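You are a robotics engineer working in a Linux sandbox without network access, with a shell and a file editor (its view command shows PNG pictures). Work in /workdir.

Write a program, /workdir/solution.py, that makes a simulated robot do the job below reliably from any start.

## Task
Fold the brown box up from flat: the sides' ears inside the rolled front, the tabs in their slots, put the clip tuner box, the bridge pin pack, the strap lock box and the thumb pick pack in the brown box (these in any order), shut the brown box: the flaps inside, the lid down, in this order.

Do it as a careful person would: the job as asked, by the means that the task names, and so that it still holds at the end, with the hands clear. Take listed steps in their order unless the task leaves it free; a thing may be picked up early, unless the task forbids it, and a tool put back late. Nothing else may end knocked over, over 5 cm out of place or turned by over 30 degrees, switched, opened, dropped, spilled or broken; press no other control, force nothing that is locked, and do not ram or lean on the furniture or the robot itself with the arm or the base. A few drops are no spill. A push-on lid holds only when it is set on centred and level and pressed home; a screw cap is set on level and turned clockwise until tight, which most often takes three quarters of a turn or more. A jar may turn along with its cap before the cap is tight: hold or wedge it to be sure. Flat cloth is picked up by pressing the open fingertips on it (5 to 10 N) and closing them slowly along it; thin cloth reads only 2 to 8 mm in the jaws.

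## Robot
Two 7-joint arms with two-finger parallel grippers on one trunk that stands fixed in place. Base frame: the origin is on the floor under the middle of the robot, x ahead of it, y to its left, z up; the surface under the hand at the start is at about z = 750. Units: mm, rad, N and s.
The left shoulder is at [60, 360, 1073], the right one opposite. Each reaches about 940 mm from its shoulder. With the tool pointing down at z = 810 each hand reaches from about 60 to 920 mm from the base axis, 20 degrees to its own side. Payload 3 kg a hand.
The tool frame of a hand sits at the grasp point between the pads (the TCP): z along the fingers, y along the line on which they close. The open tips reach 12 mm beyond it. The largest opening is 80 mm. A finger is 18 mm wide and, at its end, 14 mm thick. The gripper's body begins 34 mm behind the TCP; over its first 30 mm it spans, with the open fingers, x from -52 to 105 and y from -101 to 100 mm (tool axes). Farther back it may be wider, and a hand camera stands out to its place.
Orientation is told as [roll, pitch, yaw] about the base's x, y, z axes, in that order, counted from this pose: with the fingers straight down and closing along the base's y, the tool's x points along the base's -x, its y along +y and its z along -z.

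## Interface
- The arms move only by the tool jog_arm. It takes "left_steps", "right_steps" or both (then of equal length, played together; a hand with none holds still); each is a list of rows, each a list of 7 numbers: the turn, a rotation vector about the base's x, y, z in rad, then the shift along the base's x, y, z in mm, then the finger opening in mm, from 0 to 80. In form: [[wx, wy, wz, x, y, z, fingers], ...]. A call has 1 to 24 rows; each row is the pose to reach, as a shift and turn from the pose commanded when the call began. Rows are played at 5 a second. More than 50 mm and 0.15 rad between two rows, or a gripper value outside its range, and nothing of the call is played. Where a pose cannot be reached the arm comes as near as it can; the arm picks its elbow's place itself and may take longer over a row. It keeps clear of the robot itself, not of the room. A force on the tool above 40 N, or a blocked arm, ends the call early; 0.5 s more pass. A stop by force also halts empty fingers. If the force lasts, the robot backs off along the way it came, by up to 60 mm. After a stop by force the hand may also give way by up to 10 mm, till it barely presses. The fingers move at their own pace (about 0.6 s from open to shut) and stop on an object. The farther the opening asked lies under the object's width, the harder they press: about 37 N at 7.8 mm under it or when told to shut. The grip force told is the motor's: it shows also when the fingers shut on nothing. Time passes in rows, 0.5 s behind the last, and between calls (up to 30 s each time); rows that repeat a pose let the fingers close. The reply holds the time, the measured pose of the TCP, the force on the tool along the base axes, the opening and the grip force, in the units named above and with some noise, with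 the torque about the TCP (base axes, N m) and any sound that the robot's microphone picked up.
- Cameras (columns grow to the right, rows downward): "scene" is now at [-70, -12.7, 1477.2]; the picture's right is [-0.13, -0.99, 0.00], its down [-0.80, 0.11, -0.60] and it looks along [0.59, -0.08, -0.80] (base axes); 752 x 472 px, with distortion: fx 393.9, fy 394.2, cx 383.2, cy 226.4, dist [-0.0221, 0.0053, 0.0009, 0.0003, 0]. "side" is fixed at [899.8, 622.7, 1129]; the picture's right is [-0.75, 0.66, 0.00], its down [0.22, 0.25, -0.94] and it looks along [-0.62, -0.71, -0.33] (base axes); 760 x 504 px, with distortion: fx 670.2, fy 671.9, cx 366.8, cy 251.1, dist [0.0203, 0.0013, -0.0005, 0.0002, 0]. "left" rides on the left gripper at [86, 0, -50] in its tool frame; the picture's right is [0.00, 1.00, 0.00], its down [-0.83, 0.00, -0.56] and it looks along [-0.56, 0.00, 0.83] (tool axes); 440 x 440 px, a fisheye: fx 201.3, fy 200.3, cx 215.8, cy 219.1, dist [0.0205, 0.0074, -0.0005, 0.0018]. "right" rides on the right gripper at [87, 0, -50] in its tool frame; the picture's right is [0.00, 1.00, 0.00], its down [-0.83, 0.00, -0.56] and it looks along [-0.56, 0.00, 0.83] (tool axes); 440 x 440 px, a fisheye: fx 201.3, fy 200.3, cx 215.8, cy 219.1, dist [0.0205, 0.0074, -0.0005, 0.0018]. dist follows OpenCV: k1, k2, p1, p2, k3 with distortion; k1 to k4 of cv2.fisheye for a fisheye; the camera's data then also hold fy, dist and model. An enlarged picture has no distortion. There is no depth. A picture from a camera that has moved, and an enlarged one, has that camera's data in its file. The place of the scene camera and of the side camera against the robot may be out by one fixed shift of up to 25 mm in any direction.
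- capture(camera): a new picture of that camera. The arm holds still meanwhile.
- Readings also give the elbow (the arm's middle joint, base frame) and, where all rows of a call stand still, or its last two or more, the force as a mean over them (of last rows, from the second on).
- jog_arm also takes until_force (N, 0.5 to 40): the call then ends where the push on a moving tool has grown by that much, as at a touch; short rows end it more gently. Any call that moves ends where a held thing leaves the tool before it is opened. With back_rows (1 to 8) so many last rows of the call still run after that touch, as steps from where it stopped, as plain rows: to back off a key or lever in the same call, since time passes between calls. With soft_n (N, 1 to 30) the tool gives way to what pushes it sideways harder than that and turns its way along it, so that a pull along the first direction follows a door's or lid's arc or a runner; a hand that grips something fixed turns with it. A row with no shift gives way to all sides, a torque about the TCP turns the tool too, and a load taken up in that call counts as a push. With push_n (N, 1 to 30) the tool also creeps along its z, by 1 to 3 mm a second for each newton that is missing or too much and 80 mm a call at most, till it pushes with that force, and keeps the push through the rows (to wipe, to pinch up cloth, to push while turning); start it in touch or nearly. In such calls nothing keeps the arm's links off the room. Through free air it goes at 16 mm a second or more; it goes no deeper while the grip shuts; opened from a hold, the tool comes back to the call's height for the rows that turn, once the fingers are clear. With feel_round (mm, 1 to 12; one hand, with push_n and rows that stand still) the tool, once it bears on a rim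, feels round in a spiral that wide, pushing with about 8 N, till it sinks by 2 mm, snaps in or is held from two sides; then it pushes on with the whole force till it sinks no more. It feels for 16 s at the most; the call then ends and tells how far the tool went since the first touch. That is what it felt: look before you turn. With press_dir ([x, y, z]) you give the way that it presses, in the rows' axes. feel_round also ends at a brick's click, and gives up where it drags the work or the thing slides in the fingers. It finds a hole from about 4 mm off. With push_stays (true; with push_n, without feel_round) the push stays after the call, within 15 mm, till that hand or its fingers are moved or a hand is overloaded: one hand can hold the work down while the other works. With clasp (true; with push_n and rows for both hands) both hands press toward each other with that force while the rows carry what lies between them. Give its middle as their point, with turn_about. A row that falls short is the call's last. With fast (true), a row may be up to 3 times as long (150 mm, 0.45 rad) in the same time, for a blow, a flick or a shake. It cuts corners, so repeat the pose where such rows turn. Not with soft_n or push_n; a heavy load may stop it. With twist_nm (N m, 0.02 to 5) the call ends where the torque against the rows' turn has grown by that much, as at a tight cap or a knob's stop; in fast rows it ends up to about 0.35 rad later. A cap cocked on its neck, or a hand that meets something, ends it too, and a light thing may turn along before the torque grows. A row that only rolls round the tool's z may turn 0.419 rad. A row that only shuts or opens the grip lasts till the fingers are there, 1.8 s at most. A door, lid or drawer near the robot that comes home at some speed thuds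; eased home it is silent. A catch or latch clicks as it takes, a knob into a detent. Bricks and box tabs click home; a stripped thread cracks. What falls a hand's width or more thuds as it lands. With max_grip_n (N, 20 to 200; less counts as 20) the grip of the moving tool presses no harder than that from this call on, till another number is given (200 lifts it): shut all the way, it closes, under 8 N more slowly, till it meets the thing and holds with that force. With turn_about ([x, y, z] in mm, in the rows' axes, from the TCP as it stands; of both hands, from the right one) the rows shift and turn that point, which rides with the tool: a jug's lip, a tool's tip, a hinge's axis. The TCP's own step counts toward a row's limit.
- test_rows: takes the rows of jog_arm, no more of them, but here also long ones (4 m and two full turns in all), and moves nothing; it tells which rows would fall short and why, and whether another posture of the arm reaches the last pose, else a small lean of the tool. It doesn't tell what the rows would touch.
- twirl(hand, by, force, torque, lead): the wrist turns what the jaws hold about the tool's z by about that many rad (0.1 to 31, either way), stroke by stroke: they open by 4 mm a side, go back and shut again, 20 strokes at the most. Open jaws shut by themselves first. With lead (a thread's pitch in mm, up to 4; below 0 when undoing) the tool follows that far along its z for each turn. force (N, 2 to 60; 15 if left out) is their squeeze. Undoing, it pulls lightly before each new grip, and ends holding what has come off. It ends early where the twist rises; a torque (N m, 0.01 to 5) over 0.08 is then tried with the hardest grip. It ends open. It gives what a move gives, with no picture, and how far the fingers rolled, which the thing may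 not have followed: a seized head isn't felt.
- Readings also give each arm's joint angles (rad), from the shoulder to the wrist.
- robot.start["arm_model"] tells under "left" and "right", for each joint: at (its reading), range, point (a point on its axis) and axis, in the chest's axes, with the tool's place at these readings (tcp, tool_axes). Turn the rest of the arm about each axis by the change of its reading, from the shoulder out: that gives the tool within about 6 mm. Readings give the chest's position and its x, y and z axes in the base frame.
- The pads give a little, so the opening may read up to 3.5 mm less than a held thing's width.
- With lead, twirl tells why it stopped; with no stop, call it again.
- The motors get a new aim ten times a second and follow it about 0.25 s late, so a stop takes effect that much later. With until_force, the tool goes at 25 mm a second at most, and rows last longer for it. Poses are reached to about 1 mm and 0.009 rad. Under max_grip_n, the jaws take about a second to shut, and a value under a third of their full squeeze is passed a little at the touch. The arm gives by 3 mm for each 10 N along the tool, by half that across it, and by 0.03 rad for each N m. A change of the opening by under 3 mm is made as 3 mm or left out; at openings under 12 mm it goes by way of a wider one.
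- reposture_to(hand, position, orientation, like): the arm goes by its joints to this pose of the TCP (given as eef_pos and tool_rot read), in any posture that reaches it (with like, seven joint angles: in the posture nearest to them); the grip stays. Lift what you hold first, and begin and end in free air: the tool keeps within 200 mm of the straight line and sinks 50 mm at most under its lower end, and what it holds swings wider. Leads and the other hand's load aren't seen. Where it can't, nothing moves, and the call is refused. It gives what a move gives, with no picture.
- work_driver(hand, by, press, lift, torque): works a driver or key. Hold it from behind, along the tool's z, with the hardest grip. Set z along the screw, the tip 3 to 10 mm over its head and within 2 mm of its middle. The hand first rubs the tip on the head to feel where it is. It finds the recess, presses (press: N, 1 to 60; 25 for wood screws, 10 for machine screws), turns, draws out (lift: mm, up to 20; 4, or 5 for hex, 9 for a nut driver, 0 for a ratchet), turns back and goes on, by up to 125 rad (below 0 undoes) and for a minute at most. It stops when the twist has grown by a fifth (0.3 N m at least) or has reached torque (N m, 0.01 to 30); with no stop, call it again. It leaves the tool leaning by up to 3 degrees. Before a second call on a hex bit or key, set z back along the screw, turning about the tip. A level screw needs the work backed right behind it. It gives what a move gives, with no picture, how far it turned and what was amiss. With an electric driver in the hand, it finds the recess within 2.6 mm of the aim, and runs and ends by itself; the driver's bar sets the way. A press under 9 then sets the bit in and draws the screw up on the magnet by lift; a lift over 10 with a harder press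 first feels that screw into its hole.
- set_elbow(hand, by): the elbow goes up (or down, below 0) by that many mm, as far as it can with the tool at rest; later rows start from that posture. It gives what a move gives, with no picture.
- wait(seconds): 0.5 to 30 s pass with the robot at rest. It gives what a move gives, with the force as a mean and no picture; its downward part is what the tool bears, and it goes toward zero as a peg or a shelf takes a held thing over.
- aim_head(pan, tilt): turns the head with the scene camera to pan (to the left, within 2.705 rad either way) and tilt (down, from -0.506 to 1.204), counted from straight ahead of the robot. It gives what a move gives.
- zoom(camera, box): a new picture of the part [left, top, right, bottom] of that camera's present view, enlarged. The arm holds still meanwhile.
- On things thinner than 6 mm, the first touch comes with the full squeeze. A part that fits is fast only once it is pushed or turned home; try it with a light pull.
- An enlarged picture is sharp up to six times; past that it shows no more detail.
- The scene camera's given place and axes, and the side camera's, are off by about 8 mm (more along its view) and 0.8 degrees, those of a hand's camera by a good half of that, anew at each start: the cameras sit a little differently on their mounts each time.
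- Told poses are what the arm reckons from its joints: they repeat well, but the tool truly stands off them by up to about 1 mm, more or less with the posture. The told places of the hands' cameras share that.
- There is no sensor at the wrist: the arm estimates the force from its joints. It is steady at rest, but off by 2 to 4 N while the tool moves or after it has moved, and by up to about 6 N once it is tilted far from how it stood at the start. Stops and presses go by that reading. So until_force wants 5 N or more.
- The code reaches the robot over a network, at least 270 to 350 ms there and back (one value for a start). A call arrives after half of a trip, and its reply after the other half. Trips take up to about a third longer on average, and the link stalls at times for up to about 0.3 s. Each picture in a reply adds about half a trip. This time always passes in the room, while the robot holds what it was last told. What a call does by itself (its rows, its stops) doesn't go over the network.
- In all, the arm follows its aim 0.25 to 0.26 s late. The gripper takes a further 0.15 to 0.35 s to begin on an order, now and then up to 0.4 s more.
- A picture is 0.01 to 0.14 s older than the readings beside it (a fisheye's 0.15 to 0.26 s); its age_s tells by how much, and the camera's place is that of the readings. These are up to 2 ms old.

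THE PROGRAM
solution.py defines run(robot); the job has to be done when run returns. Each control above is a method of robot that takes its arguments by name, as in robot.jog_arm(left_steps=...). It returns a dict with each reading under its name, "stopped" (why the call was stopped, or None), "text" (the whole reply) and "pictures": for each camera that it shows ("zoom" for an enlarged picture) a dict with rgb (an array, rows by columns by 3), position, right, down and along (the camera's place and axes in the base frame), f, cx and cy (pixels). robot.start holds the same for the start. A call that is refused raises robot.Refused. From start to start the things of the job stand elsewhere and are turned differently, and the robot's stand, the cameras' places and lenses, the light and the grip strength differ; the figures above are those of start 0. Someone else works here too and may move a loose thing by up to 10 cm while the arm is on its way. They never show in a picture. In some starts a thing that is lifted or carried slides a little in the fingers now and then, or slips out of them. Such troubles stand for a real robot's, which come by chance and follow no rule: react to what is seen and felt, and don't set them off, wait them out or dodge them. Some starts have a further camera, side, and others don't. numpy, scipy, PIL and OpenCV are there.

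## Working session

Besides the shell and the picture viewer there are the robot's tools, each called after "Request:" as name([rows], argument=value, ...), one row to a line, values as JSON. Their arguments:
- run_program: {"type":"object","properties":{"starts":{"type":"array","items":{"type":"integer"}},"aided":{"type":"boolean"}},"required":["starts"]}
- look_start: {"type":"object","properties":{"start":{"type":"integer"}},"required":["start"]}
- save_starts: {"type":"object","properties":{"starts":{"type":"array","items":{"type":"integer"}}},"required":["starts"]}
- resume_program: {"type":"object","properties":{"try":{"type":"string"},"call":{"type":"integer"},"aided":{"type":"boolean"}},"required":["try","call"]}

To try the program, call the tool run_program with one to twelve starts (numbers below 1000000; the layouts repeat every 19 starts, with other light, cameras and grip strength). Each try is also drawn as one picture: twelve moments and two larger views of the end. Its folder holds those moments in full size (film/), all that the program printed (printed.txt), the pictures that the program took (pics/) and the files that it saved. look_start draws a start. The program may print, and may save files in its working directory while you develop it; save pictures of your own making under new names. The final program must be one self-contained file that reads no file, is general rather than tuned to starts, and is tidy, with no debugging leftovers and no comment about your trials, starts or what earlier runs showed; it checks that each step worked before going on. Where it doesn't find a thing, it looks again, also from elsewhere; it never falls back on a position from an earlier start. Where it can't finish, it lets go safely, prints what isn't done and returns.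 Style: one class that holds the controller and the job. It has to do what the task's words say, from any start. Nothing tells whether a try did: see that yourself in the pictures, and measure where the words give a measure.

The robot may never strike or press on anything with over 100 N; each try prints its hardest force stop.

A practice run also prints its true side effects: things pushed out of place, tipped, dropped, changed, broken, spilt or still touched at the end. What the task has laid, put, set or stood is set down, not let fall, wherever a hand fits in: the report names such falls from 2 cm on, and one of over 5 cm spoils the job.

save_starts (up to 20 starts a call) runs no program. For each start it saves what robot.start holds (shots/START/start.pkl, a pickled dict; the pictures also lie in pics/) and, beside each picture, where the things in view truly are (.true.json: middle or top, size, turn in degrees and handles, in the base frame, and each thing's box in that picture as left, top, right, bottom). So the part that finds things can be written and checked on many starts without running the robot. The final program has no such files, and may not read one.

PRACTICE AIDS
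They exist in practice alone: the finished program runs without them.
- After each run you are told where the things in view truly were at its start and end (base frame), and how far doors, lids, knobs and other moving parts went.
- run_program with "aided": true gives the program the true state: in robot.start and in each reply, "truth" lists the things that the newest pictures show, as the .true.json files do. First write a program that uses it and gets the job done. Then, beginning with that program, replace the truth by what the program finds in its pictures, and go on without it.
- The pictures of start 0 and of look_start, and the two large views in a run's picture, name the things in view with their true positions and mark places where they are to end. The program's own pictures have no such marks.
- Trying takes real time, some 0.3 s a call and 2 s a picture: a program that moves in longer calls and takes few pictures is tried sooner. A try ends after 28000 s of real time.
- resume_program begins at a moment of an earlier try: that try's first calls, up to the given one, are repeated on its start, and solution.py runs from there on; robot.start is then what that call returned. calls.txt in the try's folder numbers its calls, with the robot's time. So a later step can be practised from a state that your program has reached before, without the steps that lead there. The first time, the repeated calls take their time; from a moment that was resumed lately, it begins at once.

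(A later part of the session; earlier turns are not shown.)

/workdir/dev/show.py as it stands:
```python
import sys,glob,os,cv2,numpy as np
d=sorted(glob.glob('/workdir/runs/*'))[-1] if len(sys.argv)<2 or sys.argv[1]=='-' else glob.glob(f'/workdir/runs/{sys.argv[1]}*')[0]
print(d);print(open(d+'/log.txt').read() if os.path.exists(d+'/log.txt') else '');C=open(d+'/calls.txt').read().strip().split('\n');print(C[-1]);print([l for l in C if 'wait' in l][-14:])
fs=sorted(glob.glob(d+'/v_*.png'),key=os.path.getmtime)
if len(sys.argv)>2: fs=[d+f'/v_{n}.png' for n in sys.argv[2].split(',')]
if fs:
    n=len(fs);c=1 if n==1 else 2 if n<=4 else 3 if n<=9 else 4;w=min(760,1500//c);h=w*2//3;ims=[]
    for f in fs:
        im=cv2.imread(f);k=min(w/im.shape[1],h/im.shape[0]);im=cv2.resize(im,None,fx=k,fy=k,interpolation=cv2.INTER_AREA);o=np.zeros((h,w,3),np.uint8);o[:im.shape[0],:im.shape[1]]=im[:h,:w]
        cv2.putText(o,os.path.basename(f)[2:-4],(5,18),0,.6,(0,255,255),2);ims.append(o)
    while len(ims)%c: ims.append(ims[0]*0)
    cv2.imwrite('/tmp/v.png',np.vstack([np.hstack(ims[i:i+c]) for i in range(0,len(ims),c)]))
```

Request:
run_program(starts=[1,2,5,6,10,17], aided=true)

```text
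start 1: the program ran to its end; ended at 663 s after 306 calls; force stops 0; side effects: none; picture: runs/067_start1/film.png
truly, at the start (base frame, mm): brown box middle [479.0, -80.0, 751.0], turned -3.0 degrees; clip tuner box middle [502.0, -350.0, 759.0], turned -58.0 degrees; brown box inside top [479.0, -78.0, 753.0], turned -3.0 degrees; bridge pin pack middle [468.0, 353.0, 758.0], turned -96.0 degrees; strap lock box middle [630.0, -351.0, 759.0], turned -79.0 degrees; thumb pick pack middle [622.0, 331.0, 758.0], turned -98.0 degrees; brown box lid flap middle [496.0, 255.0, 751.0], turned to 0.0 degrees (shut 90.0, open 0.0); brown box lid middle [490.0, 148.0, 751.0], turned to 0.0 degrees (shut 90.0, open 0.0); brown box left lid wing middle [407.0, 156.0, 751.0], turned to 0.0 degrees (shut 90.0, open 0.0); brown box right lid wing middle [575.0, 147.0, 751.0], turned to 0.0 degrees (shut 90.0, open 0.0); brown box inner wall middle [470.0, -253.0, 751.0], turned to 0.0 degrees (shut 90.0, open 0.0); brown box wall top middle [472.0, -225.0, 751.0], turned to -0.0 degrees (shut 90.0, open 0.0); brown box front wall middle [473.0, -197.0, 751.0], turned to -0.0 degrees (shut 90.0, open 0.0); brown box back wall middle [485.0, 37.0, 751.0], turned to -0.0 degrees (shut 90.0, open 0.0); cross screwdriver middle [695.0, 220.0, 765.0], turned -97.0 degrees; brown box left front ear middle [379.0, -193.0, 751.0], turned to -0.0 degrees (shut 90.0, open 0.0)
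truly, at the end (base frame, mm): brown box middle [475.0, -64.0, 751.0], turned 5.0 degrees; clip tuner box middle [456.0, -99.0, 762.0], turned -175.0 degrees; brown box inside top [475.0, -63.0, 753.0], turned 5.0 degrees; bridge pin pack middle [513.0, -88.0, 761.0], turned -82.0 degrees; strap lock box middle [498.0, -20.0, 762.0], turned -176.0 degrees; thumb pick pack middle [439.0, -31.0, 761.0], turned -84.0 degrees; brown box wall top middle [482.0, -153.0, 802.0], turned to 86.9 degrees (shut 90.0, open 0.0); brown box front wall middle [483.0, -156.0, 777.0], turned to 89.4 degrees (shut 90.0, open 0.0); brown box right front ear middle [522.0, -149.0, 777.0], turned to 89.6 degrees (shut 90.0, open 0.0); brown box inner wall middle [482.0, -149.0, 777.0], turned to 92.3 degrees (shut 90.0, open 0.0); brown box lid flap middle [482.0, -145.0, 776.0], turned to 87.5 degrees (shut 90.0, open 0.0); brown box left front ear middle [443.0, -156.0, 777.0], turned to 89.6 degrees (shut 90.0, open 0.0); brown box lid middle [475.0, -59.0, 799.0], turned to 92.6 degrees (shut 90.0, open 0.0); brown box right lid wing middle [540.0, -56.0, 779.0], turned to 87.9 degrees (shut 90.0, open 0.0); brown box right side middle [544.0, -59.0, 777.0], turned to 89.5 degrees (shut 90.0, open 0.0); brown box left lid wing middle [410.0, -67.0, 779.0], turned to 87.9 degrees (shut 90.0, open 0.0)
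truly, parts that move: brown box lid flap turns from 90 (shut) to 0 (open) degrees: 0 at the start, 0 to 115.9 on the way, 87.5 at the end; brown box lid turns from 90 (shut) to 0 (open) degrees: 0 at the start, -2.1 to 92.6 on the way, 92.6 at the end; brown box left lid wing turns from 90 (shut) to 0 (open) degrees: 0 at the start, -0.1 to 158.6 on the way, 87.9 at the end; brown box right lid wing turns from 90 (shut) to 0 (open) degrees: 0 at the start, -0.1 to 160.4 on the way, 87.9 at the end; brown box inner wall turns from 90 (shut) to 0 (open) degrees: 0 at the start, 0 to 102.4 on the way, 92.3 at the end; brown box wall top turns from 90 (shut) to 0 (open) degrees: -0 at the start, -0 to 96.9 on the way, 86.9 at the end; brown box front wall turns from 90 (shut) to 0 (open) degrees: -0 at the start, -0.1 to 90.5 on the way, 89.4 at the end; brown box back wall turns from 90 (shut) to 0 (open) degrees: -0 at the start, -0 to 90.5 on the way, 89.2 at the end

start 2: the program ran to its end; ended at 733 s after 342 calls; force stops 0; side effects: none; picture: runs/067_start2/film.png
truly, at the start (base frame, mm): brown box middle [486.0, -74.0, 751.0], turned -16.0 degrees; clip tuner box middle [390.0, -339.0, 759.0], turned -106.0 degrees; brown box inside top [486.0, -72.0, 753.0], turned -16.0 degrees; bridge pin pack middle [518.0, 341.0, 758.0], turned -59.0 degrees; strap lock box middle [580.0, -267.0, 759.0], turned -88.0 degrees; thumb pick pack middle [374.0, 267.0, 758.0], turned -127.0 degrees; brown box right front ear middle [543.0, -213.0, 751.0], turned to -0.0 degrees (shut 90.0, open 0.0); brown box wall top middle [445.0, -213.0, 751.0], turned to -0.0 degrees (shut 90.0, open 0.0); brown box inner wall middle [437.0, -240.0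, 751.0], turned to -0.0 degrees (shut 90.0, open 0.0); brown box front wall middle [453.0, -186.0, 751.0], turned to -0.0 degrees (shut 90.0, open 0.0); brown box right side middle [576.0, -100.0, 751.0], turned to 0.0 degrees (shut 90.0, open 0.0); brown box lid middle [550.0, 145.0, 751.0], turned to -0.0 degrees (shut 90.0, open 0.0); brown box left lid wing middle [470.0, 172.0, 751.0], turned to 0.0 degrees (shut 90.0, open 0.0); brown box left front ear middle [363.0, -160.0, 752.0], turned to -0.0 degrees (shut 90.0, open 0.0); microfibre cloth middle [737.0, -252.0, 753.0], its own corners [[602.0, -140.0, 753.0], [623.0, -378.0, 754.0], [864.0, -359.0, 753.0], [843.0, -121.0, 753.0]], 100% lying open; brown box lid flap middle [580.0, 248.0, 751.0], turned to 0.0 degrees (shut 90.0, open 0.0)
truly, at the end (base frame, mm): brown box middle [471.0, -38.0, 751.0], turned 10.0 degrees; clip tuner box middle [452.0, -76.0, 762.0], turned -170.0 degrees; brown box inside top [470.0, -37.0, 753.0], turned 10.0 degrees; bridge pin pack middle [515.0, 350.0, 758.0], turned 179.0 degrees; strap lock box middle [581.0, -312.0, 759.0], turned 179.0 degrees; thumb pick pack middle [395.0, 348.0, 758.0], turned -90.0 degrees; brown box wall top middle [486.0, -126.0, 802.0], turned to 85.8 degrees (shut 90.0, open 0.0); brown box front wall middle [487.0, -129.0, 777.0], turned to 89.4 degrees (shut 90.0, open 0.0); brown box inner wall middle [485.0, -122.0, 777.0], turned to 93.4 degrees (shut 90.0, open 0.0); brown box right front ear middle [525.0, -119.0, 777.0], turned to 89.6 degrees (shut 90.0, open 0.0); brown box left front ear middle [446.0, -133.0, 777.0], turned to 89.6 degrees (shut 90.0, open 0.0); brown box lid flap middle [415.0, 280.0, 774.0], turned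 to 63.9 degrees (shut 90.0, open 0.0); brown box right lid wing middle [496.0, 201.0, 774.0], turned to 86.3 degrees (shut 90.0, open 0.0); cross screwdriver middle [630.0, 267.0, 765.0], turned -111.0 degrees; brown box lid middle [431.0, 186.0, 754.0], turned to -1.2 degrees (shut 90.0, open 0.0); brown box right side middle [539.0, -27.0, 777.0], turned to 89.1 degrees (shut 90.0, open 0.0)
truly, parts that move: brown box right front ear turns from 90 (shut) to 0 (open) degrees: -0 at the start, -59.2 to 93.2 on the way, 89.6 at the end; brown box wall top turns from 90 (shut) to 0 (open) degrees: -0 at the start, -0 to 97.5 on the way, 85.8 at the end; brown box inner wall turns from 90 (shut) to 0 (open) degrees: -0 at the start, -0 to 107 on the way, 93.4 at the end; brown box front wall turns from 90 (shut) to 0 (open) degrees: -0 at the start, -0.1 to 90.7 on the way, 89.4 at the end; brown box right side turns from 90 (shut) to 0 (open) degrees: 0 at the start, 0 to 155.2 on the way, 89.1 at the end; brown box lid turns from 90 (shut) to 0 (open) degrees: -0 at the start, -3.3 to 9.2 on the way, -1.2 at the end; brown box left lid wing turns from 90 (shut) to 0 (open) degrees: 0 at the start, -0.1 to 159 on the way, 85.9 at the end; brown box left front ear turns from 90 (shut) to 0 (open) degrees: -0 at the start, -42.5 to 154.1 on the way, 89.6 at the end
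Trouble while trying to push the blank back: the right hand does not come free
Trouble while trying to pack the bridge pin pack: a finger came down on something
Trouble while trying to pack the bridge pin pack: a finger came down on something
Trouble while trying to pack the bridge pin pack: a finger came down on something
Trouble while trying to pack the bridge pin pack: a finger came down on something
Trouble while trying to pack the bridge pin pack: a finger came down on something
Not done: packing the goods, shutting the box (could not pack the bridge pin pack).

start 5: the program ran to its end; ended at 207 s after 90 calls; force stops 0; side effects: none; picture: runs/067_start5/film.png
truly, at the start (base frame, mm): brown box middle [330.0, 4.0, 751.0], turned -17.0 degrees; clip tuner box middle [317.0, -297.0, 759.0], turned -78.0 degrees; brown box inside top [330.0, 6.0, 753.0], turned -17.0 degrees; bridge pin pack middle [290.0, 462.0, 758.0], turned -162.0 degrees; strap lock box middle [409.0, -273.0, 759.0], turned -159.0 degrees; thumb pick pack middle [458.0, 434.0, 758.0], turned -90.0 degrees; microfibre cloth middle [637.0, -202.0, 753.0], its own corners [[502.0, -90.0, 753.0], [523.0, -328.0, 754.0], [764.0, -309.0, 753.0], [743.0, -71.0, 753.0]], 100% lying open; brown box lid flap middle [425.0, 325.0, 751.0], turned to 0.0 degrees (shut 90.0, open 0.0); marker pen middle [535.0, 40.0, 759.0], turned -99.0 degrees; cross screwdriver middle [545.0, 320.0, 765.0], turned -97.0 degrees; brown box lid middle [395.0, 223.0, 751.0], turned to 0.0 degrees (shut 90.0, open 0.0); brown box right lid wing middle [476.0, 202.0, 751.0], turned to 0.0 degrees (shut 90.0, open 0.0); felt oiling block middle [612.0, 80.0, 763.0], turned 18.0 degrees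; brown box right side middle [420.0, -23.0, 751.0], turned to -0.0 degrees (shut 90.0, open 0.0); brown box left lid wing middle [315.0, 250.0, 751.0], turned to 0.0 degrees (shut 90.0, open 0.0); brown box right front ear middle [386.0, -135.0, 751.0], turned to -0.0 degrees (shut 90.0, open 0.0)
truly, at the end (base frame, mm): brown box middle [297.0, -41.0, 752.0], turned -3.0 degrees; clip tuner box middle [484.0, -296.0, 759.0], turned -81.0 degrees; brown box inside top [297.0, -40.0, 753.0], turned -3.0 degrees; bridge pin pack middle [290.0, 462.0, 758.0], turned -162.0 degrees; strap lock box middle [412.0, -296.0, 759.0], turned 180.0 degrees; thumb pick pack middle [458.0, 434.0, 758.0], turned -90.0 degrees; brown box right front ear middle [386.0, -163.0, 752.0], turned to 0.0 degrees (shut 90.0, open 0.0); brown box inner wall middle [290.0, -214.0, 752.0], turned to 0.0 degrees (shut 90.0, open 0.0); brown box wall top middle [291.0, -186.0, 752.0], turned to 0.0 degrees (shut 90.0, open 0.0); brown box lid flap middle [312.0, 293.0, 752.0], turned to -0.0 degrees (shut 90.0, open 0.0); brown box front wall middle [292.0, -158.0, 752.0], turned to 0.0 degrees (shut 90.0, open 0.0); cross screwdriver middle [545.0, 320.0, 765.0], turned -97.0 degrees; brown box right lid wing middle [392.0, 186.0, 752.0], turned to -0.0 degrees (shut 90.0, open 0.0); brown box right side middle [392.0, -46.0, 752.0], turned to 0.0 degrees (shut 90.0, open 0.0); brown box lid middle [308.0, 187.0, 752.0], turned to -0.0 degrees (shut 90.0, open 0.0); brown box left front ear middle [198.0, -154.0, 752.0], turned to 0.0 degrees (shut 90.0, open 0.0)
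truly, parts that move: brown box lid flap turns from 90 (shut) to 0 (open) degrees: 0 at the start, -0.1 to 0 on the way, -0 at the end; brown box lid turns from 90 (shut) to 0 (open) degrees: 0 at the start, 0 to 0 on the way, -0 at the end; brown box right lid wing turns from 90 (shut) to 0 (open) degrees: 0 at the start, 0 to 0 on the way, -0 at the end; brown box right side turns from 90 (shut) to 0 (open) degrees: -0 at the start, -0 to -0 on the way, 0 at the end; brown box left lid wing turns from 90 (shut) to 0 (open) degrees: 0 at the start, 0 to 0 on the way, 0 at the end; brown box right front ear turns from 90 (shut) to 0 (open) degrees: -0 at the start, -0 to -0 on the way, 0 at the end; brown box front wall turns from 90 (shut) to 0 (open) degrees: -0 at the start, -0 to -0 on the way, 0 at the end; brown box wall top turns from 90 (shut) to 0 (open) degrees: -0 at the start, -0 to -0 on the way, 0 at the end
Trouble while trying to fold the near side: out of reach
Trouble while trying to fold the near side: out of reach
Trouble while trying to fold the near side: out of reach
Not done: folding the box up, packing the goods, shutting the box (could not fold the near side).

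start 6: the program ran to its end; ended at 189 s after 88 calls; force stops 0; side effects: none; picture: runs/067_start6/film.png
truly, at the start (base frame, mm): brown box middle [448.0, -22.0, 751.0], turned 26.0 degrees; clip tuner box middle [370.0, -266.0, 759.0], turned -83.0 degrees; brown box inside top [447.0, -20.0, 753.0], turned 26.0 degrees; bridge pin pack middle [451.0, 413.0, 758.0], turned -79.0 degrees; strap lock box middle [536.0, -332.0, 759.0], turned -94.0 degrees; thumb pick pack middle [565.0, 379.0, 758.0], turned 85.0 degrees; brown box inner wall middle [523.0, -178.0, 751.0], turned to 0.0 degrees (shut 90.0, open 0.0); cross screwdriver middle [645.0, 270.0, 765.0], turned -97.0 degrees; brown box wall top middle [511.0, -152.0, 751.0], turned to -0.0 degrees (shut 90.0, open 0.0); brown box right lid wing middle [423.0, 224.0, 751.0], turned to 0.0 degrees (shut 90.0, open 0.0); brown box front wall middle [499.0, -127.0, 751.0], turned to -0.0 degrees (shut 90.0, open 0.0); brown box left front ear middle [414.0, -168.0, 751.0], turned to -0.0 degrees (shut 90.0, open 0.0); brown box right back ear middle [482.0, 124.0, 751.0], turned to 0.0 degrees (shut 90.0, open 0.0); brown box right front ear middle [584.0, -87.0, 751.0], turned to -0.0 degrees (shut 90.0, open 0.0); largest hex key middle [726.0, 281.0, 765.0], turned to -0.0 degrees (shut 0.0, open 180.0); second hex key middle [732.0, 286.0, 765.0], turned to -0.0 degrees (shut 0.0, open 180.0)
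truly, at the end (base frame, mm): brown box middle [448.0, -22.0, 751.0], turned 26.0 degrees; clip tuner box middle [387.0, -283.0, 759.0], turned 179.0 degrees; brown box inside top [447.0, -20.0, 753.0], turned 26.0 degrees; bridge pin pack middle [451.0, 413.0, 758.0], turned -79.0 degrees; strap lock box middle [536.0, -332.0, 759.0], turned -94.0 degrees; thumb pick pack middle [565.0, 379.0, 758.0], turned 85.0 degrees; brown box inner wall middle [523.0, -178.0, 751.0], turned to 0.0 degrees (shut 90.0, open 0.0); brown box wall top middle [511.0, -152.0, 751.0], turned to -0.0 degrees (shut 90.0, open 0.0); brown box front wall middle [499.0, -127.0, 751.0], turned to -0.0 degrees (shut 90.0, open 0.0); brown box left front ear middle [414.0, -168.0, 751.0], turned to -0.0 degrees (shut 90.0, open 0.0); brown box right front ear middle [584.0, -87.0, 751.0], turned to -0.0 degrees (shut 90.0, open 0.0); brown box right lid wing middle [423.0, 224.0, 751.0], turned to 0.0 degrees (shut 90.0, open 0.0); cross screwdriver middle [645.0, 270.0, 765.0], turned -97.0 degrees; brown box left side middle [363.0, -62.0, 751.0], turned to -0.0 degrees (shut 90.0, open 0.0); brown box lid flap middle [303.0, 280.0, 751.0], turned to 0.0 degrees (shut 90.0, open 0.0); guitar pick middle [668.0, 486.0, 752.0], turned -60.0 degrees
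truly, parts that move: brown box inner wall turns from 90 (shut) to 0 (open) degrees: 0 at the start, 0 to 0 on the way, 0 at the end; brown box wall top turns from 90 (shut) to 0 (open) degrees: -0 at the start, -0 to -0 on the way, -0 at the end; brown box right lid wing turns from 90 (shut) to 0 (open) degrees: 0 at the start, 0 to 0 on the way, 0 at the end; brown box front wall turns from 90 (shut) to 0 (open) degrees: -0 at the start, -0 to -0 on the way, -0 at the end; brown box left front ear turns from 90 (shut) to 0 (open) degrees: -0 at the start, -0 to -0 on the way, -0 at the end; brown box right back ear turns from 90 (shut) to 0 (open) degrees: 0 at the start, 0 to 0 on the way, 0 at the end; brown box right front ear turns from 90 (shut) to 0 (open) degrees: -0 at the start, -0 to -0 on the way, -0 at the end; largest hex key turns from 0 (shut) to 180 (open) degrees: -0 at the start, -0 to -0 on the way, -0 at the end
Trouble while trying to bring the blank to the bench's edge: out of reach
Trouble while trying to bring the blank to the bench's edge: out of reach
Trouble while trying to bring the blank to the bench's edge: out of reach
Trouble while trying to bring the blank to the bench's edge: out of reach
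Trouble while trying to bring the blank to the bench's edge: out of reach
Trouble while trying to bring the blank to the bench's edge: out of reach
Not done: folding the box up, packing the goods, shutting the box (could not bring the blank to the bench's edge).

start 10: the program ran to its end; ended at 286 s after 125 calls; force stops 3, the hardest at 40 N; side effects: none; picture: runs/067_start10/film.png
truly, at the start (base frame, mm): brown box middle [371.0, -71.0, 751.0], turned 18.0 degrees; clip tuner box middle [270.0, -312.0, 759.0], turned -87.0 degrees; brown box inside top [370.0, -70.0, 753.0], turned 18.0 degrees; bridge pin pack middle [370.0, 397.0, 758.0], turned -150.0 degrees; strap lock box middle [412.0, -322.0, 759.0], turned -11.0 degrees; thumb pick pack middle [420.0, 295.0, 758.0], turned -64.0 degrees; largest hex key middle [627.0, 280.0, 765.0], turned to -0.0 degrees (shut 0.0, open 180.0); second hex key middle [633.0, 286.0, 765.0], turned to -0.0 degrees (shut 0.0, open 180.0); third hex key middle [637.0, 292.0, 765.0], turned to -0.0 degrees (shut 0.0, open 180.0); smallest hex key middle [641.0, 297.0, 765.0], turned to -0.0 degrees (shut 0.0, open 180.0); folding hex key set middle [635.0, 280.0, 761.0], turned -78.0 degrees; cross screwdriver middle [545.0, 270.0, 765.0], turned -97.0 degrees; felt polishing block middle [630.0, 120.0, 763.0], turned -18.0 degrees; felt oiling block middle [612.0, 30.0, 763.0], turned 18.0 degrees; pencil middle [740.0, 375.0, 754.0], turned -40.0 degrees; microfibre cloth middle [637.0, -252.0, 753.0], its own corners [[502.0, -140.0, 753.0], [523.0, -378.0, 754.0], [764.0, -359.0, 753.0], [743.0, -121.0, 753.0]], 100% lying open
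truly, at the end (base frame, mm): brown box middle [373.0, -79.0, 752.0], turned 3.0 degrees; clip tuner box middle [479.0, -339.0, 759.0], turned -88.0 degrees; brown box inside top [373.0, -77.0, 753.0], turned 3.0 degrees; bridge pin pack middle [370.0, 397.0, 758.0], turned -150.0 degrees; strap lock box middle [409.0, -329.0, 759.0], turned 0.0 degrees; thumb pick pack middle [415.0, 330.0, 758.0], turned -90.0 degrees; brown box inner wall middle [381.0, -252.0, 752.0], turned to 0.0 degrees (shut 90.0, open 0.0); brown box wall top middle [380.0, -224.0, 752.0], turned to 0.0 degrees (shut 90.0, open 0.0); brown box lid flap middle [358.0, 256.0, 751.0], turned to 0.0 degrees (shut 90.0, open 0.0); brown box front wall middle [379.0, -195.0, 752.0], turned to 0.0 degrees (shut 90.0, open 0.0); brown box right front ear middle [472.0, -192.0, 752.0], turned to 0.0 degrees (shut 90.0, open 0.0); brown box left front ear middle [292.0, -200.0, 769.0], turned to 0.0 degrees (shut 90.0, open 0.0); cross screwdriver middle [545.0, 270.0, 765.0], turned -97.0 degrees; brown box right lid wing middle [447.0, 157.0, 752.0], turned to 0.0 degrees (shut 90.0, open 0.0); brown box lid middle [363.0, 149.0, 751.0], turned to 0.0 degrees (shut 90.0, open 0.0); rusty stripped screw middle [559.0, 419.0, 753.0], turned 39.0 degrees
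truly, parts that move: largest hex key turns from 0 (shut) to 180 (open) degrees: -0 at the start, -0 to -0 on the way, -0 at the end; second hex key turns from 0 (shut) to 180 (open) degrees: -0 at the start, -0 to -0 on the way, -0 at the end; third hex key turns from 0 (shut) to 180 (open) degrees: -0 at the start, -0 to -0 on the way, -0 at the end; smallest hex key turns from 0 (shut) to 180 (open) degrees: -0 at the start, -0 to -0 on the way, -0 at the end; brown box wall top turns from 90 (shut) to 0 (open) degrees: -0 at the start, -0 to -0 on the way, 0 at the end; brown box front wall turns from 90 (shut) to 0 (open) degrees: -0 at the start, -0 to -0 on the way, 0 at the end; brown box right lid wing turns from 90 (shut) to 0 (open) degrees: 0 at the start, 0 to 0 on the way, 0 at the end; brown box inner wall turns from 90 (shut) to 0 (open) degrees: 0 at the start, 0 to 0 on the way, 0 at the end
Trouble while trying to fold the far side: stopped in row 6 (right hand): the force on the tool passed its limit at 40 N (the readings are from after the stop); the commanded pose is now the measured one
Trouble while trying to fold the far side: stopped in row 2 (right hand): the force on the tool passed its limit at 40 N (the readings are from after the stop); the commanded pose is now the measured one
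Trouble while trying to fold the far side: stopped in row 5 (right hand): the force on the tool passed its limit at 40 N (the readings are from after the stop); the commanded pose is now the measured one
Not done: folding the box up, packing the goods, shutting the box (could not fold the far side).

start 17: the program ran to its end; ended at 619 s after 274 calls; force stops 0; side effects: none; picture: runs/067_start17/film.png
truly, at the start (base frame, mm): brown box middle [345.0, 21.0, 751.0], turned -21.0 degrees; clip tuner box middle [332.0, -248.0, 759.0], turned 35.0 degrees; brown box inside top [346.0, 23.0, 753.0], turned -21.0 degrees; bridge pin pack middle [295.0, 448.0, 758.0], turned -106.0 degrees; strap lock box middle [445.0, -291.0, 759.0], turned -102.0 degrees; thumb pick pack middle [387.0, 395.0, 758.0], turned -130.0 degrees; cross screwdriver middle [545.0, 320.0, 765.0], turned -97.0 degrees; brown box lid flap middle [463.0, 335.0, 751.0], turned to 0.0 degrees (shut 90.0, open 0.0); brown box lid middle [425.0, 235.0, 751.0], turned to -0.0 degrees (shut 90.0, open 0.0); largest hex key middle [626.0, 331.0, 765.0], turned to -0.0 degrees (shut 0.0, open 180.0); brown box right lid wing middle [505.0, 208.0, 751.0], turned to -0.0 degrees (shut 90.0, open 0.0); second hex key middle [632.0, 336.0, 765.0], turned to -0.0 degrees (shut 0.0, open 180.0); brown box left lid wing middle [348.0, 268.0, 751.0], turned to 0.0 degrees (shut 90.0, open 0.0); third hex key middle [637.0, 342.0, 765.0], turned to -0.0 degrees (shut 0.0, open 180.0); microfibre cloth middle [637.0, -202.0, 753.0], its own corners [[502.0, -90.0, 753.0], [523.0, -328.0, 754.0], [764.0, -309.0, 753.0], [743.0, -71.0, 753.0]], 100% lying open; smallest hex key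 middle [641.0, 348.0, 765.0], turned to -0.0 degrees (shut 0.0, open 180.0)
truly, at the end (base frame, mm): brown box middle [381.0, -16.0, 752.0], turned 5.0 degrees; clip tuner box middle [376.0, -307.0, 759.0], turned 9.0 degrees; brown box inside top [381.0, -14.0, 753.0], turned 5.0 degrees; bridge pin pack middle [295.0, 448.0, 758.0], turned -106.0 degrees; strap lock box middle [448.0, -297.0, 759.0], turned 179.0 degrees; thumb pick pack middle [387.0, 395.0, 758.0], turned -130.0 degrees; brown box wall top middle [389.0, -104.0, 802.0], turned to 87.6 degrees (shut 90.0, open 0.0); brown box front wall middle [389.0, -107.0, 777.0], turned to 89.4 degrees (shut 90.0, open 0.0); brown box right front ear middle [429.0, -100.0, 777.0], turned to 89.6 degrees (shut 90.0, open 0.0); brown box inner wall middle [388.0, -100.0, 777.0], turned to 91.6 degrees (shut 90.0, open 0.0); brown box lid flap middle [351.0, 317.0, 759.0], turned to 21.0 degrees (shut 90.0, open 0.0); brown box left front ear middle [349.0, -107.0, 777.0], turned to 89.6 degrees (shut 90.0, open 0.0); cross screwdriver middle [544.0, 320.0, 765.0], turned -98.0 degrees; brown box right lid wing middle [425.0, 221.0, 771.0], turned to 86.5 degrees (shut 90.0, open 0.0); rusty stripped screw middle [559.0, 469.0, 753.0], turned 39.0 degrees; brown box lid middle [360.0, 212.0, 751.0], turned to 0.8 degrees (shut 90.0, open 0.0)
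truly, parts that move: brown box lid flap turns from 90 (shut) to 0 (open) degrees: 0 at the start, -0.1 to 73 on the way, 21 at the end; brown box lid turns from 90 (shut) to 0 (open) degrees: -0 at the start, -4.8 to 8 on the way, 0.8 at the end; largest hex key turns from 0 (shut) to 180 (open) degrees: -0 at the start, -0 to -0 on the way, -0 at the end; brown box right lid wing turns from 90 (shut) to 0 (open) degrees: -0 at the start, -0.1 to 160.2 on the way, 86.5 at the end; second hex key turns from 0 (shut) to 180 (open) degrees: -0 at the start, -0 to -0 on the way, -0 at the end; brown box left lid wing turns from 90 (shut) to 0 (open) degrees: 0 at the start, -0.1 to 159.2 on the way, 86.2 at the end; third hex key turns from 0 (shut) to 180 (open) degrees: -0 at the start, -0 to -0 on the way, -0 at the end; smallest hex key turns from 0 (shut) to 180 (open) degrees: -0 at the start, -0 to -0 on the way, -0 at the end
Trouble while trying to fold the flap: out of reach
Trouble while trying to fold the flap: out of reach
Trouble while trying to fold the flap: out of reach
Not done: folding the box up, packing the goods, shutting the box (could not fold the flap).
```

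```bash
cd /workdir/fin; python3 show.py 067 1 2 | cut -c1-260
```

```text
== 067_start1
 20.2 at(114,-80,-2.8) err(0.7,0.5,0.1) q0.97 F3,2
  edge 365.9 -0.1 work(471,-79) 4
MARK #11 survey
  contacts (71.3, 336) (80.8, -162)
 54.8 at(95,-82,-0.1) moved(3,-3,-0.1) err(0.6,-0.0,-0.3) q0.96 F6,7 #22 bring the blank to the
 80.5 at(97,-82,-0.3) moved(3,-0,-0.2) err(1.1,0.7,-0.4) ns=35 q0.98 F23,5 #33 near side 44 #34 push the blank back
 109.6 at(100,-83,0.2) moved(3,-0,0.5) err(0.7,0.3,0.0) fs=15/16 q0.95 F21,5 #46 far side 16
 136.6 at(99,-83,0.2) moved(-1,0,0.0) err(0.6,0.4,0.1) fs=48/48 q0.97 F8,22 #58 far side 50
 162.9 at(101,-83,0.5) moved(2,-0,0.4) err(0.4,-0.0,-0.6) fw=17/18 q0.97 F22,4 #70 far wing 18
 189.4 at(100,-83,0.6) moved(-1,-0,0.1) err(0.9,-0.2,-0.5) nw=16 q0.96 F28,6 #82 near wing 18
 228.9 at(104,-84,1.4) moved(4,-1,0.8) err(0.5,0.3,0.3) fw=87/87 nw=86/86 q0.94 F23,20 #99 near wing and
 266.2 at(107,-84,2.4) moved(3,-1,1.0) err(-0.0,-0.3,0.3) fs=81/81 ns=78 q0.85 F22,22 #116 near side and
 295.8 at(108,-84,2.5) moved(1,0,0.1) err(0.7,-0.2,0.4) ffe=83/79 nfe=83/83 q0.89 F19,2 #127 near front ea
 328.3 at(111,-85,2.9) moved(3,-1,0.4) err(1.3,-0.5,-0.2) fr=18/17 q0.86 F4,27 #142 front 18
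  ! 363.4 latch:1169 heard: click, click
 378.7 at(111,-52,3.5) moved(2,17,0.6) err(1.5,-0.1,0.4) fr=90/89 to=90/88 in=90/91 fs=90 ffe=90/90 ns=90 nfe=90/90 q0.78 F3,4 #164 roll the front in 90,9
 411.5 at(111,-53,3.8) moved(-0,-1,0.3) err(2.3,-0.9,0.7) fbe=84 nbe=85 q0.93 F5,3 #179 near back ear
 447.7 at(108,-58,3.6) moved(-3,-5,-0.2) err(1.2,-4.3,0.5) fl=61/63 q0.89 F3,2 #196 flap 62
  spot ctb True 130 0.84 at(10,-291,118) err(-1.0,2.0,-0.5) 
  spot ctb True 80 0.88 at(-23,-37,1) err(0.4,-1.7,0.5) 
 479.1 at(108,-60,3.9) moved(0,-2,0.3) err(1.6,-1.6,-0.2) q0.89 F2,3 #214 pack the clip tuner bo
  spot bpp True 130 0.80 at(23,414,77) err(1.0,0.6,-3.0) 
  spot ctb True 80 0.75 at(-22,-34,-1) err(2.2,-0.5,-1.0) 
  spot bpp True 80 0.81 at(37,-28,92) err(3.2,-1.5,-1.0) 
 509.9 at(108,-61,3.9) moved(-0,-0,-0.0) err(1.6,-1.9,-0.2) q0.90 F3,3 #231 pack the bridge pin pa
  spot tpp True 130 0.81 at(175,382,76) err(1.0,0.6,-2.5) 
  spot ctb True 80 0.74 at(-23,-34,1) err(1.2,-1.3,0.5) 
  spot bpp True 80 0.80 at(37,-27,92) err(2.2,-0.3,-1.0) 
  spot tpp True 80 0.89 at(-33,38,92) err(1.7,1.2,1.0) 
 541.8 at(108,-61,3.9) moved(0,0,0.0) err(1.6,-1.9,-0.2) q0.94 F3,3 #248 pack the thumb pick pa
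  spot slb True 130 0.79 at(137,-299,98) err(0.0,1.0,1.0) 
  spot ctb True 80 0.76 at(-24,-34,1) err(-0.3,-1.8,0.5) 
  spot bpp True 80 0.80 at(36,-27,92) err(1.2,-0.8,-1.0) 
  spot tpp True 80 0.88 at(-35,37,92) err(-0.3,0.2,1.0) 
  spot slb True 80 0.80 at(27,43,2) err(3.2,0.7,3.0) 
 573.0 at(108,-61,3.9) moved(0,-0,-0.0) err(1.7,-2.0,-0.2) q0.92 F2,4 #265 pack the strap lock bo
 605.6 at(109,-60,4.5) moved(1,1,0.6) err(1.1,0.2,0.4) ba=17 li=16/8 q0.93 F3,5 #279 raise the lid 24,6
 646.8 at(111,-64,4.8) moved(1,-4,0.4) err(1.5,0.1,-0.3) ba=92 li=82/93 fl=89/88 q0.87 F7,10 #299 swing the lid over 90,
 653.5 at(110,-64,4.7) moved(-1,0,-0.2) err(0.4,0.2,-0.5) ba=91/89 li=88/93 fl=89/88 q0.96 F3,2 #305 press the lid down
  shot 1 end fr=89 to=87 in=92 li=93 fl=88 fs=90 fw=88 ffe=90 nw=88 nfe=90 [-0. -0.  1.] 0.0
END 662.5 77
== 067_start2
 22.3 at(171,-73,-16.2) err(-1.1,1.1,-0.3) q0.96 F2,1
  edge 314.2 -0.0 work(465,-61) 4
MARK #11 survey
  park bpp from(-84,404,48) to(-90,412,-74) lean0
  spot bpp True 130 0.87 at(-84,408,138) err(1.2,1.5,0.5) 
 76.9 at(171,-73,-16.3) moved(-0,-0,-0.0) err(-1.2,1.0,-0.3) q0.96 F2,2
  park tpp from(-202,294,-21) to(-205,378,16) lean0
  spot tpp True 130 0.84 at(-202,295,69) err(0.3,-0.0,-0.5) 
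 111.1 at(171,-73,-16.3) moved(0,-0,-0.0) err(-0.9,1.0,-0.3) q0.93 F2,2
  park slb from(144,-159,108) to(162,-202,16) lean0
  spot slb True 130 0.78 at(143,-158,109) err(-1.7,2.5,1.0) 
 140.9 at(171,-73,-16.3) moved(-0,-0,-0.0) err(-0.9,0.8,-0.3) q0.94 F2,2
  contacts (120.7, 280) (80.8, -162)
 160.9 at(94,-65,-0.1) moved(2,-4,-0.1) err(0.2,0.5,-0.1) q0.95 F3,7 #64 bring the blank to the
 182.3 at(97,-66,0.5) moved(3,-0,0.6) err(0.3,1.1,-0.5) ns=35 q0.98 F17,7 #74 near side 44
  ! 194.5 push_back:1016 right hand out of reach, approached as far as the arm can: row 6 (row 6: the arm would meet the robot's body; short by 9.0 mm and 0.0 rad)
     l[ 40 390 192] w79.7 F[0 0 0] q[-1.7  1.1  1.8  2.6 -1.1  1.2 -0.7] r[-83  70  23] w80.1 F[0 0 0] q[-0.4 -1.7  2.   2.5  1.9  1.   0.2]
  ! 195.6 go_home:750 right hand out of reach, approached as far as the arm can: row 1 (row 1: the arm would meet the robot's body; short by 41.0 mm and 0.0 rad)
     l[-13 390 192] w79.7 F[0 0 0] q[-1.7  1.1  1.8  2.6 -1.1  1.2 -0.7] r[-137   70   59] w80.1 F[0 1 1] q[-0.4 -1.7  1.9  2.5  1.8  1.1  0.2]
  ! 203.8 go_home:751 right hand out of reach, approached as far as the arm can: row 1 (row 1: the arm would meet the robot's body; short by 45.0 mm and 0.14 rad)
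     l[ 43 390 192] w79.7 F[-1  0  1] q[-1.6  0.8  1.7  2.5 -1.   1.  -0.8] r[-144   53  107] w80.1 F[0 2 0] q[-0.4 -1.7  1.7  2.6  1.7  1.3  0.2]
 208.8 at(131,-66,2.7) moved(-19,-0,2.2) err(-0.3,1.3,-0.4) q0.92 F2,2
 225.8 at(146,-64,3.8) moved(-5,1,1.1) err(-0.0,0.6,-0.2) q0.94 F2,3 #97 push the blank back
 253.2 at(146,-65,3.6) moved(1,-1,-0.2) err(0.6,1.0,-0.4) fs=13 q0.85 F20,6 #110 far side 16
  spot bpp True 300 0.63 at(220,365,62) err(142.1,-37.2,67.0) 
 276.9 at(145,-65,3.7) moved(-1,0,0.1) err(-0.5,1.0,-0.3) fs=47 q0.92 F5,20 #122 far side 50
  spot bpp True 300 0.64 at(222,365,64) err(142.7,-36.6,68.5) 
 307.3 at(150,-66,4.7) moved(4,-1,1.0) err(-0.2,0.4,-0.4) fw=15/17 q0.95 F20,5 #134 far wing 18
  spot bpp True 300 0.63 at(224,363,63) err(142.3,-36.0,68.5) 
 334.1 at(149,-66,4.7) moved(-1,0,0.0) err(-0.8,0.6,-0.3) nw=20 q0.92 F31,5 #146 near wing 18
  spot bpp True 300 0.92 at(85,408,-6) err(-0.0,-1.9,-0.5) 
 374.7 at(153,-64,5.4) moved(4,1,0.7) err(-0.5,1.7,-0.6) fw=86/86 nw=86 q0.94 F22,19 #163 near wing and
  spot bpp True 300 0.64 at(225,358,62) err(142.6,-37.1,68.5) 
 413.1 at(159,-66,7.8) moved(6,-2,2.4) err(-0.8,0.2,-0.2) fs=82 ns=80 q0.77 F17,21 #179 near side and
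  spot bpp True 300 0.63 at(233,350,60) err(141.6,-37.0,68.5) 
 443.9 at(160,-67,7.9) moved(1,-1,0.1) err(0.1,0.4,-0.1) ffe=82/79 nfe=84/83 q0.70 F18,4 #190 near front ea
  spot bpp True 300 0.63 at(232,351,57) err(141.0,-37.3,65.5) 
 475.3 at(164,-68,8.5) moved(4,-2,0.6) err(-0.7,0.3,-0.5) fr=18/17 q0.73 F3,27 #204 front 18
  ! 512.2 latch:1169 heard: click, click
 526.6 at(160,-34,9.3) moved(1,17,0.8) err(0.3,0.6,0.3) fr=90/89 to=90/88 in=90/91 fs=90 ffe=90/90 ns=90 nfe=90/90 q0.85 F5,14 #226 roll the front in 90,9
 561.0 at(159,-35,9.8) moved(-1,-0,0.5) err(0.4,0.4,-0.2) fbe=85 nbe=84 q0.91 F4,3 #241 near back ear
 599.1 at(156,-40,10.0) moved(-4,-5,0.2) err(-0.1,-2.9,-0.0) fl=63/64 q0.81 F5,3 #258 flap 62
  spot ctb True 130 0.87 at(-132,-278,64) err(-1.0,2.6,-0.5) 
  spot ctb True 80 0.89 at(-23,-32,1) err(0.9,0.1,0.5) 
 630.8 at(156,-40,10.2) moved(0,-0,0.2) err(-0.6,-1.9,0.2) q0.85 F2,2 #275 pack the clip tuner bo
  spot bpp True 130 0.67 at(244,318,36) err(139.5,-33.8,47.5) 
  TROUBLE a finger came down on something
     l[244 319  36] w69.0 F[0 1 3] q[-0.9  1.   1.   1.9 -1.2  0.9 -0. ] r[  41 -280  192] w80.1 F[0 1 1] q[-1.6 -0.6  1.7  2.3  0.8  0.9 -2.2]
  shot 1 trouble [1. 2. 1.] 0.0
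 651.0 at(156,-40,10.1) moved(-0,-0,-0.0) err(-0.7,-2.1,0.1) q0.87 F3,2
  spot bpp True 130 0.67 at(245,312,57) err(142.5,-39.8,68.5) 
  TROUBLE a finger came down on something
     l[246 313  37] w69.0 F[0 1 3] q[-0.8  1.   1.   1.9 -1.1  0.9  0.3] r[  40 -280  192] w80.1 F[-1  0  0] q[-1.6 -0.6  1.7  2.3  0.8  0.9 -2.2]
  shot 2 trouble [1. 2. 1.] 0.0
 669.1 at(156,-40,10.1) moved(-0,0,-0.0) err(-1.0,-1.7,0.1) q0.91 F4,1
  spot bpp True 130 0.66 at(243,320,38) err(139.0,-32.3,49.0) 
  TROUBLE a finger came down on something
     l[243 320  36] w69.0 F[0 1 2] q[-0.9  1.   1.   1.9 -1.1  0.9  0. ] r[  41 -281  192] w80.1 F[0 0 0] q[-1.6 -0.6  1.6  2.3  0.8  0.9 -2.2]
  shot 3 trouble [1. 2. 1.] 0.0
 687.1 at(156,-40,10.2) moved(0,-0,0.1) err(-0.7,-1.9,0.1) q0.87 F2,1
  spot bpp True 130 0.67 at(245,312,57) err(142.0,-39.3,68.5) 
  TROUBLE a finger came down on something
     l[246 313  37] w69.0 F[-1  1  2] q[-0.9  1.   1.   1.9 -1.2  0.9  0.4] r[  40 -281  192] w80.1 F[-1  0 -1] q[-1.6 -0.6  1.6  2.3  0.8  1.  -2.2]
  shot 4 trouble [1. 2. 1.] 0.0
 704.2 at(157,-40,10.2) moved(0,0,-0.0) err(-0.4,-1.5,0.1) q0.90 F3,1
  spot bpp True 130 0.66 at(242,319,39) err(138.5,-33.3,50.5) 
  TROUBLE a finger came down on something
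     l[242 317  36] w68.9 F[0 1 2] q[-0.9  1.   1.   1.9 -1.2  0.9  0.1] r[  40 -279  192] w80.1 F[0 0 0] q[-1.6 -0.6  1.6  2.3  0.8  1.  -2.2]
  shot 5 trouble [0. 1. 1.] 0.0
 723.9 at(156,-39,10.1) moved(-0,0,-0.0) err(-0.9,-1.3,0.1) q0.92 F3,2
  shot 6 end fr=89 to=86 in=93 li=-1 fl=64 fs=89 fw=86 ffe=90 nfe=90 [1. 1. 1.] 0.0
END 732.5 118
```

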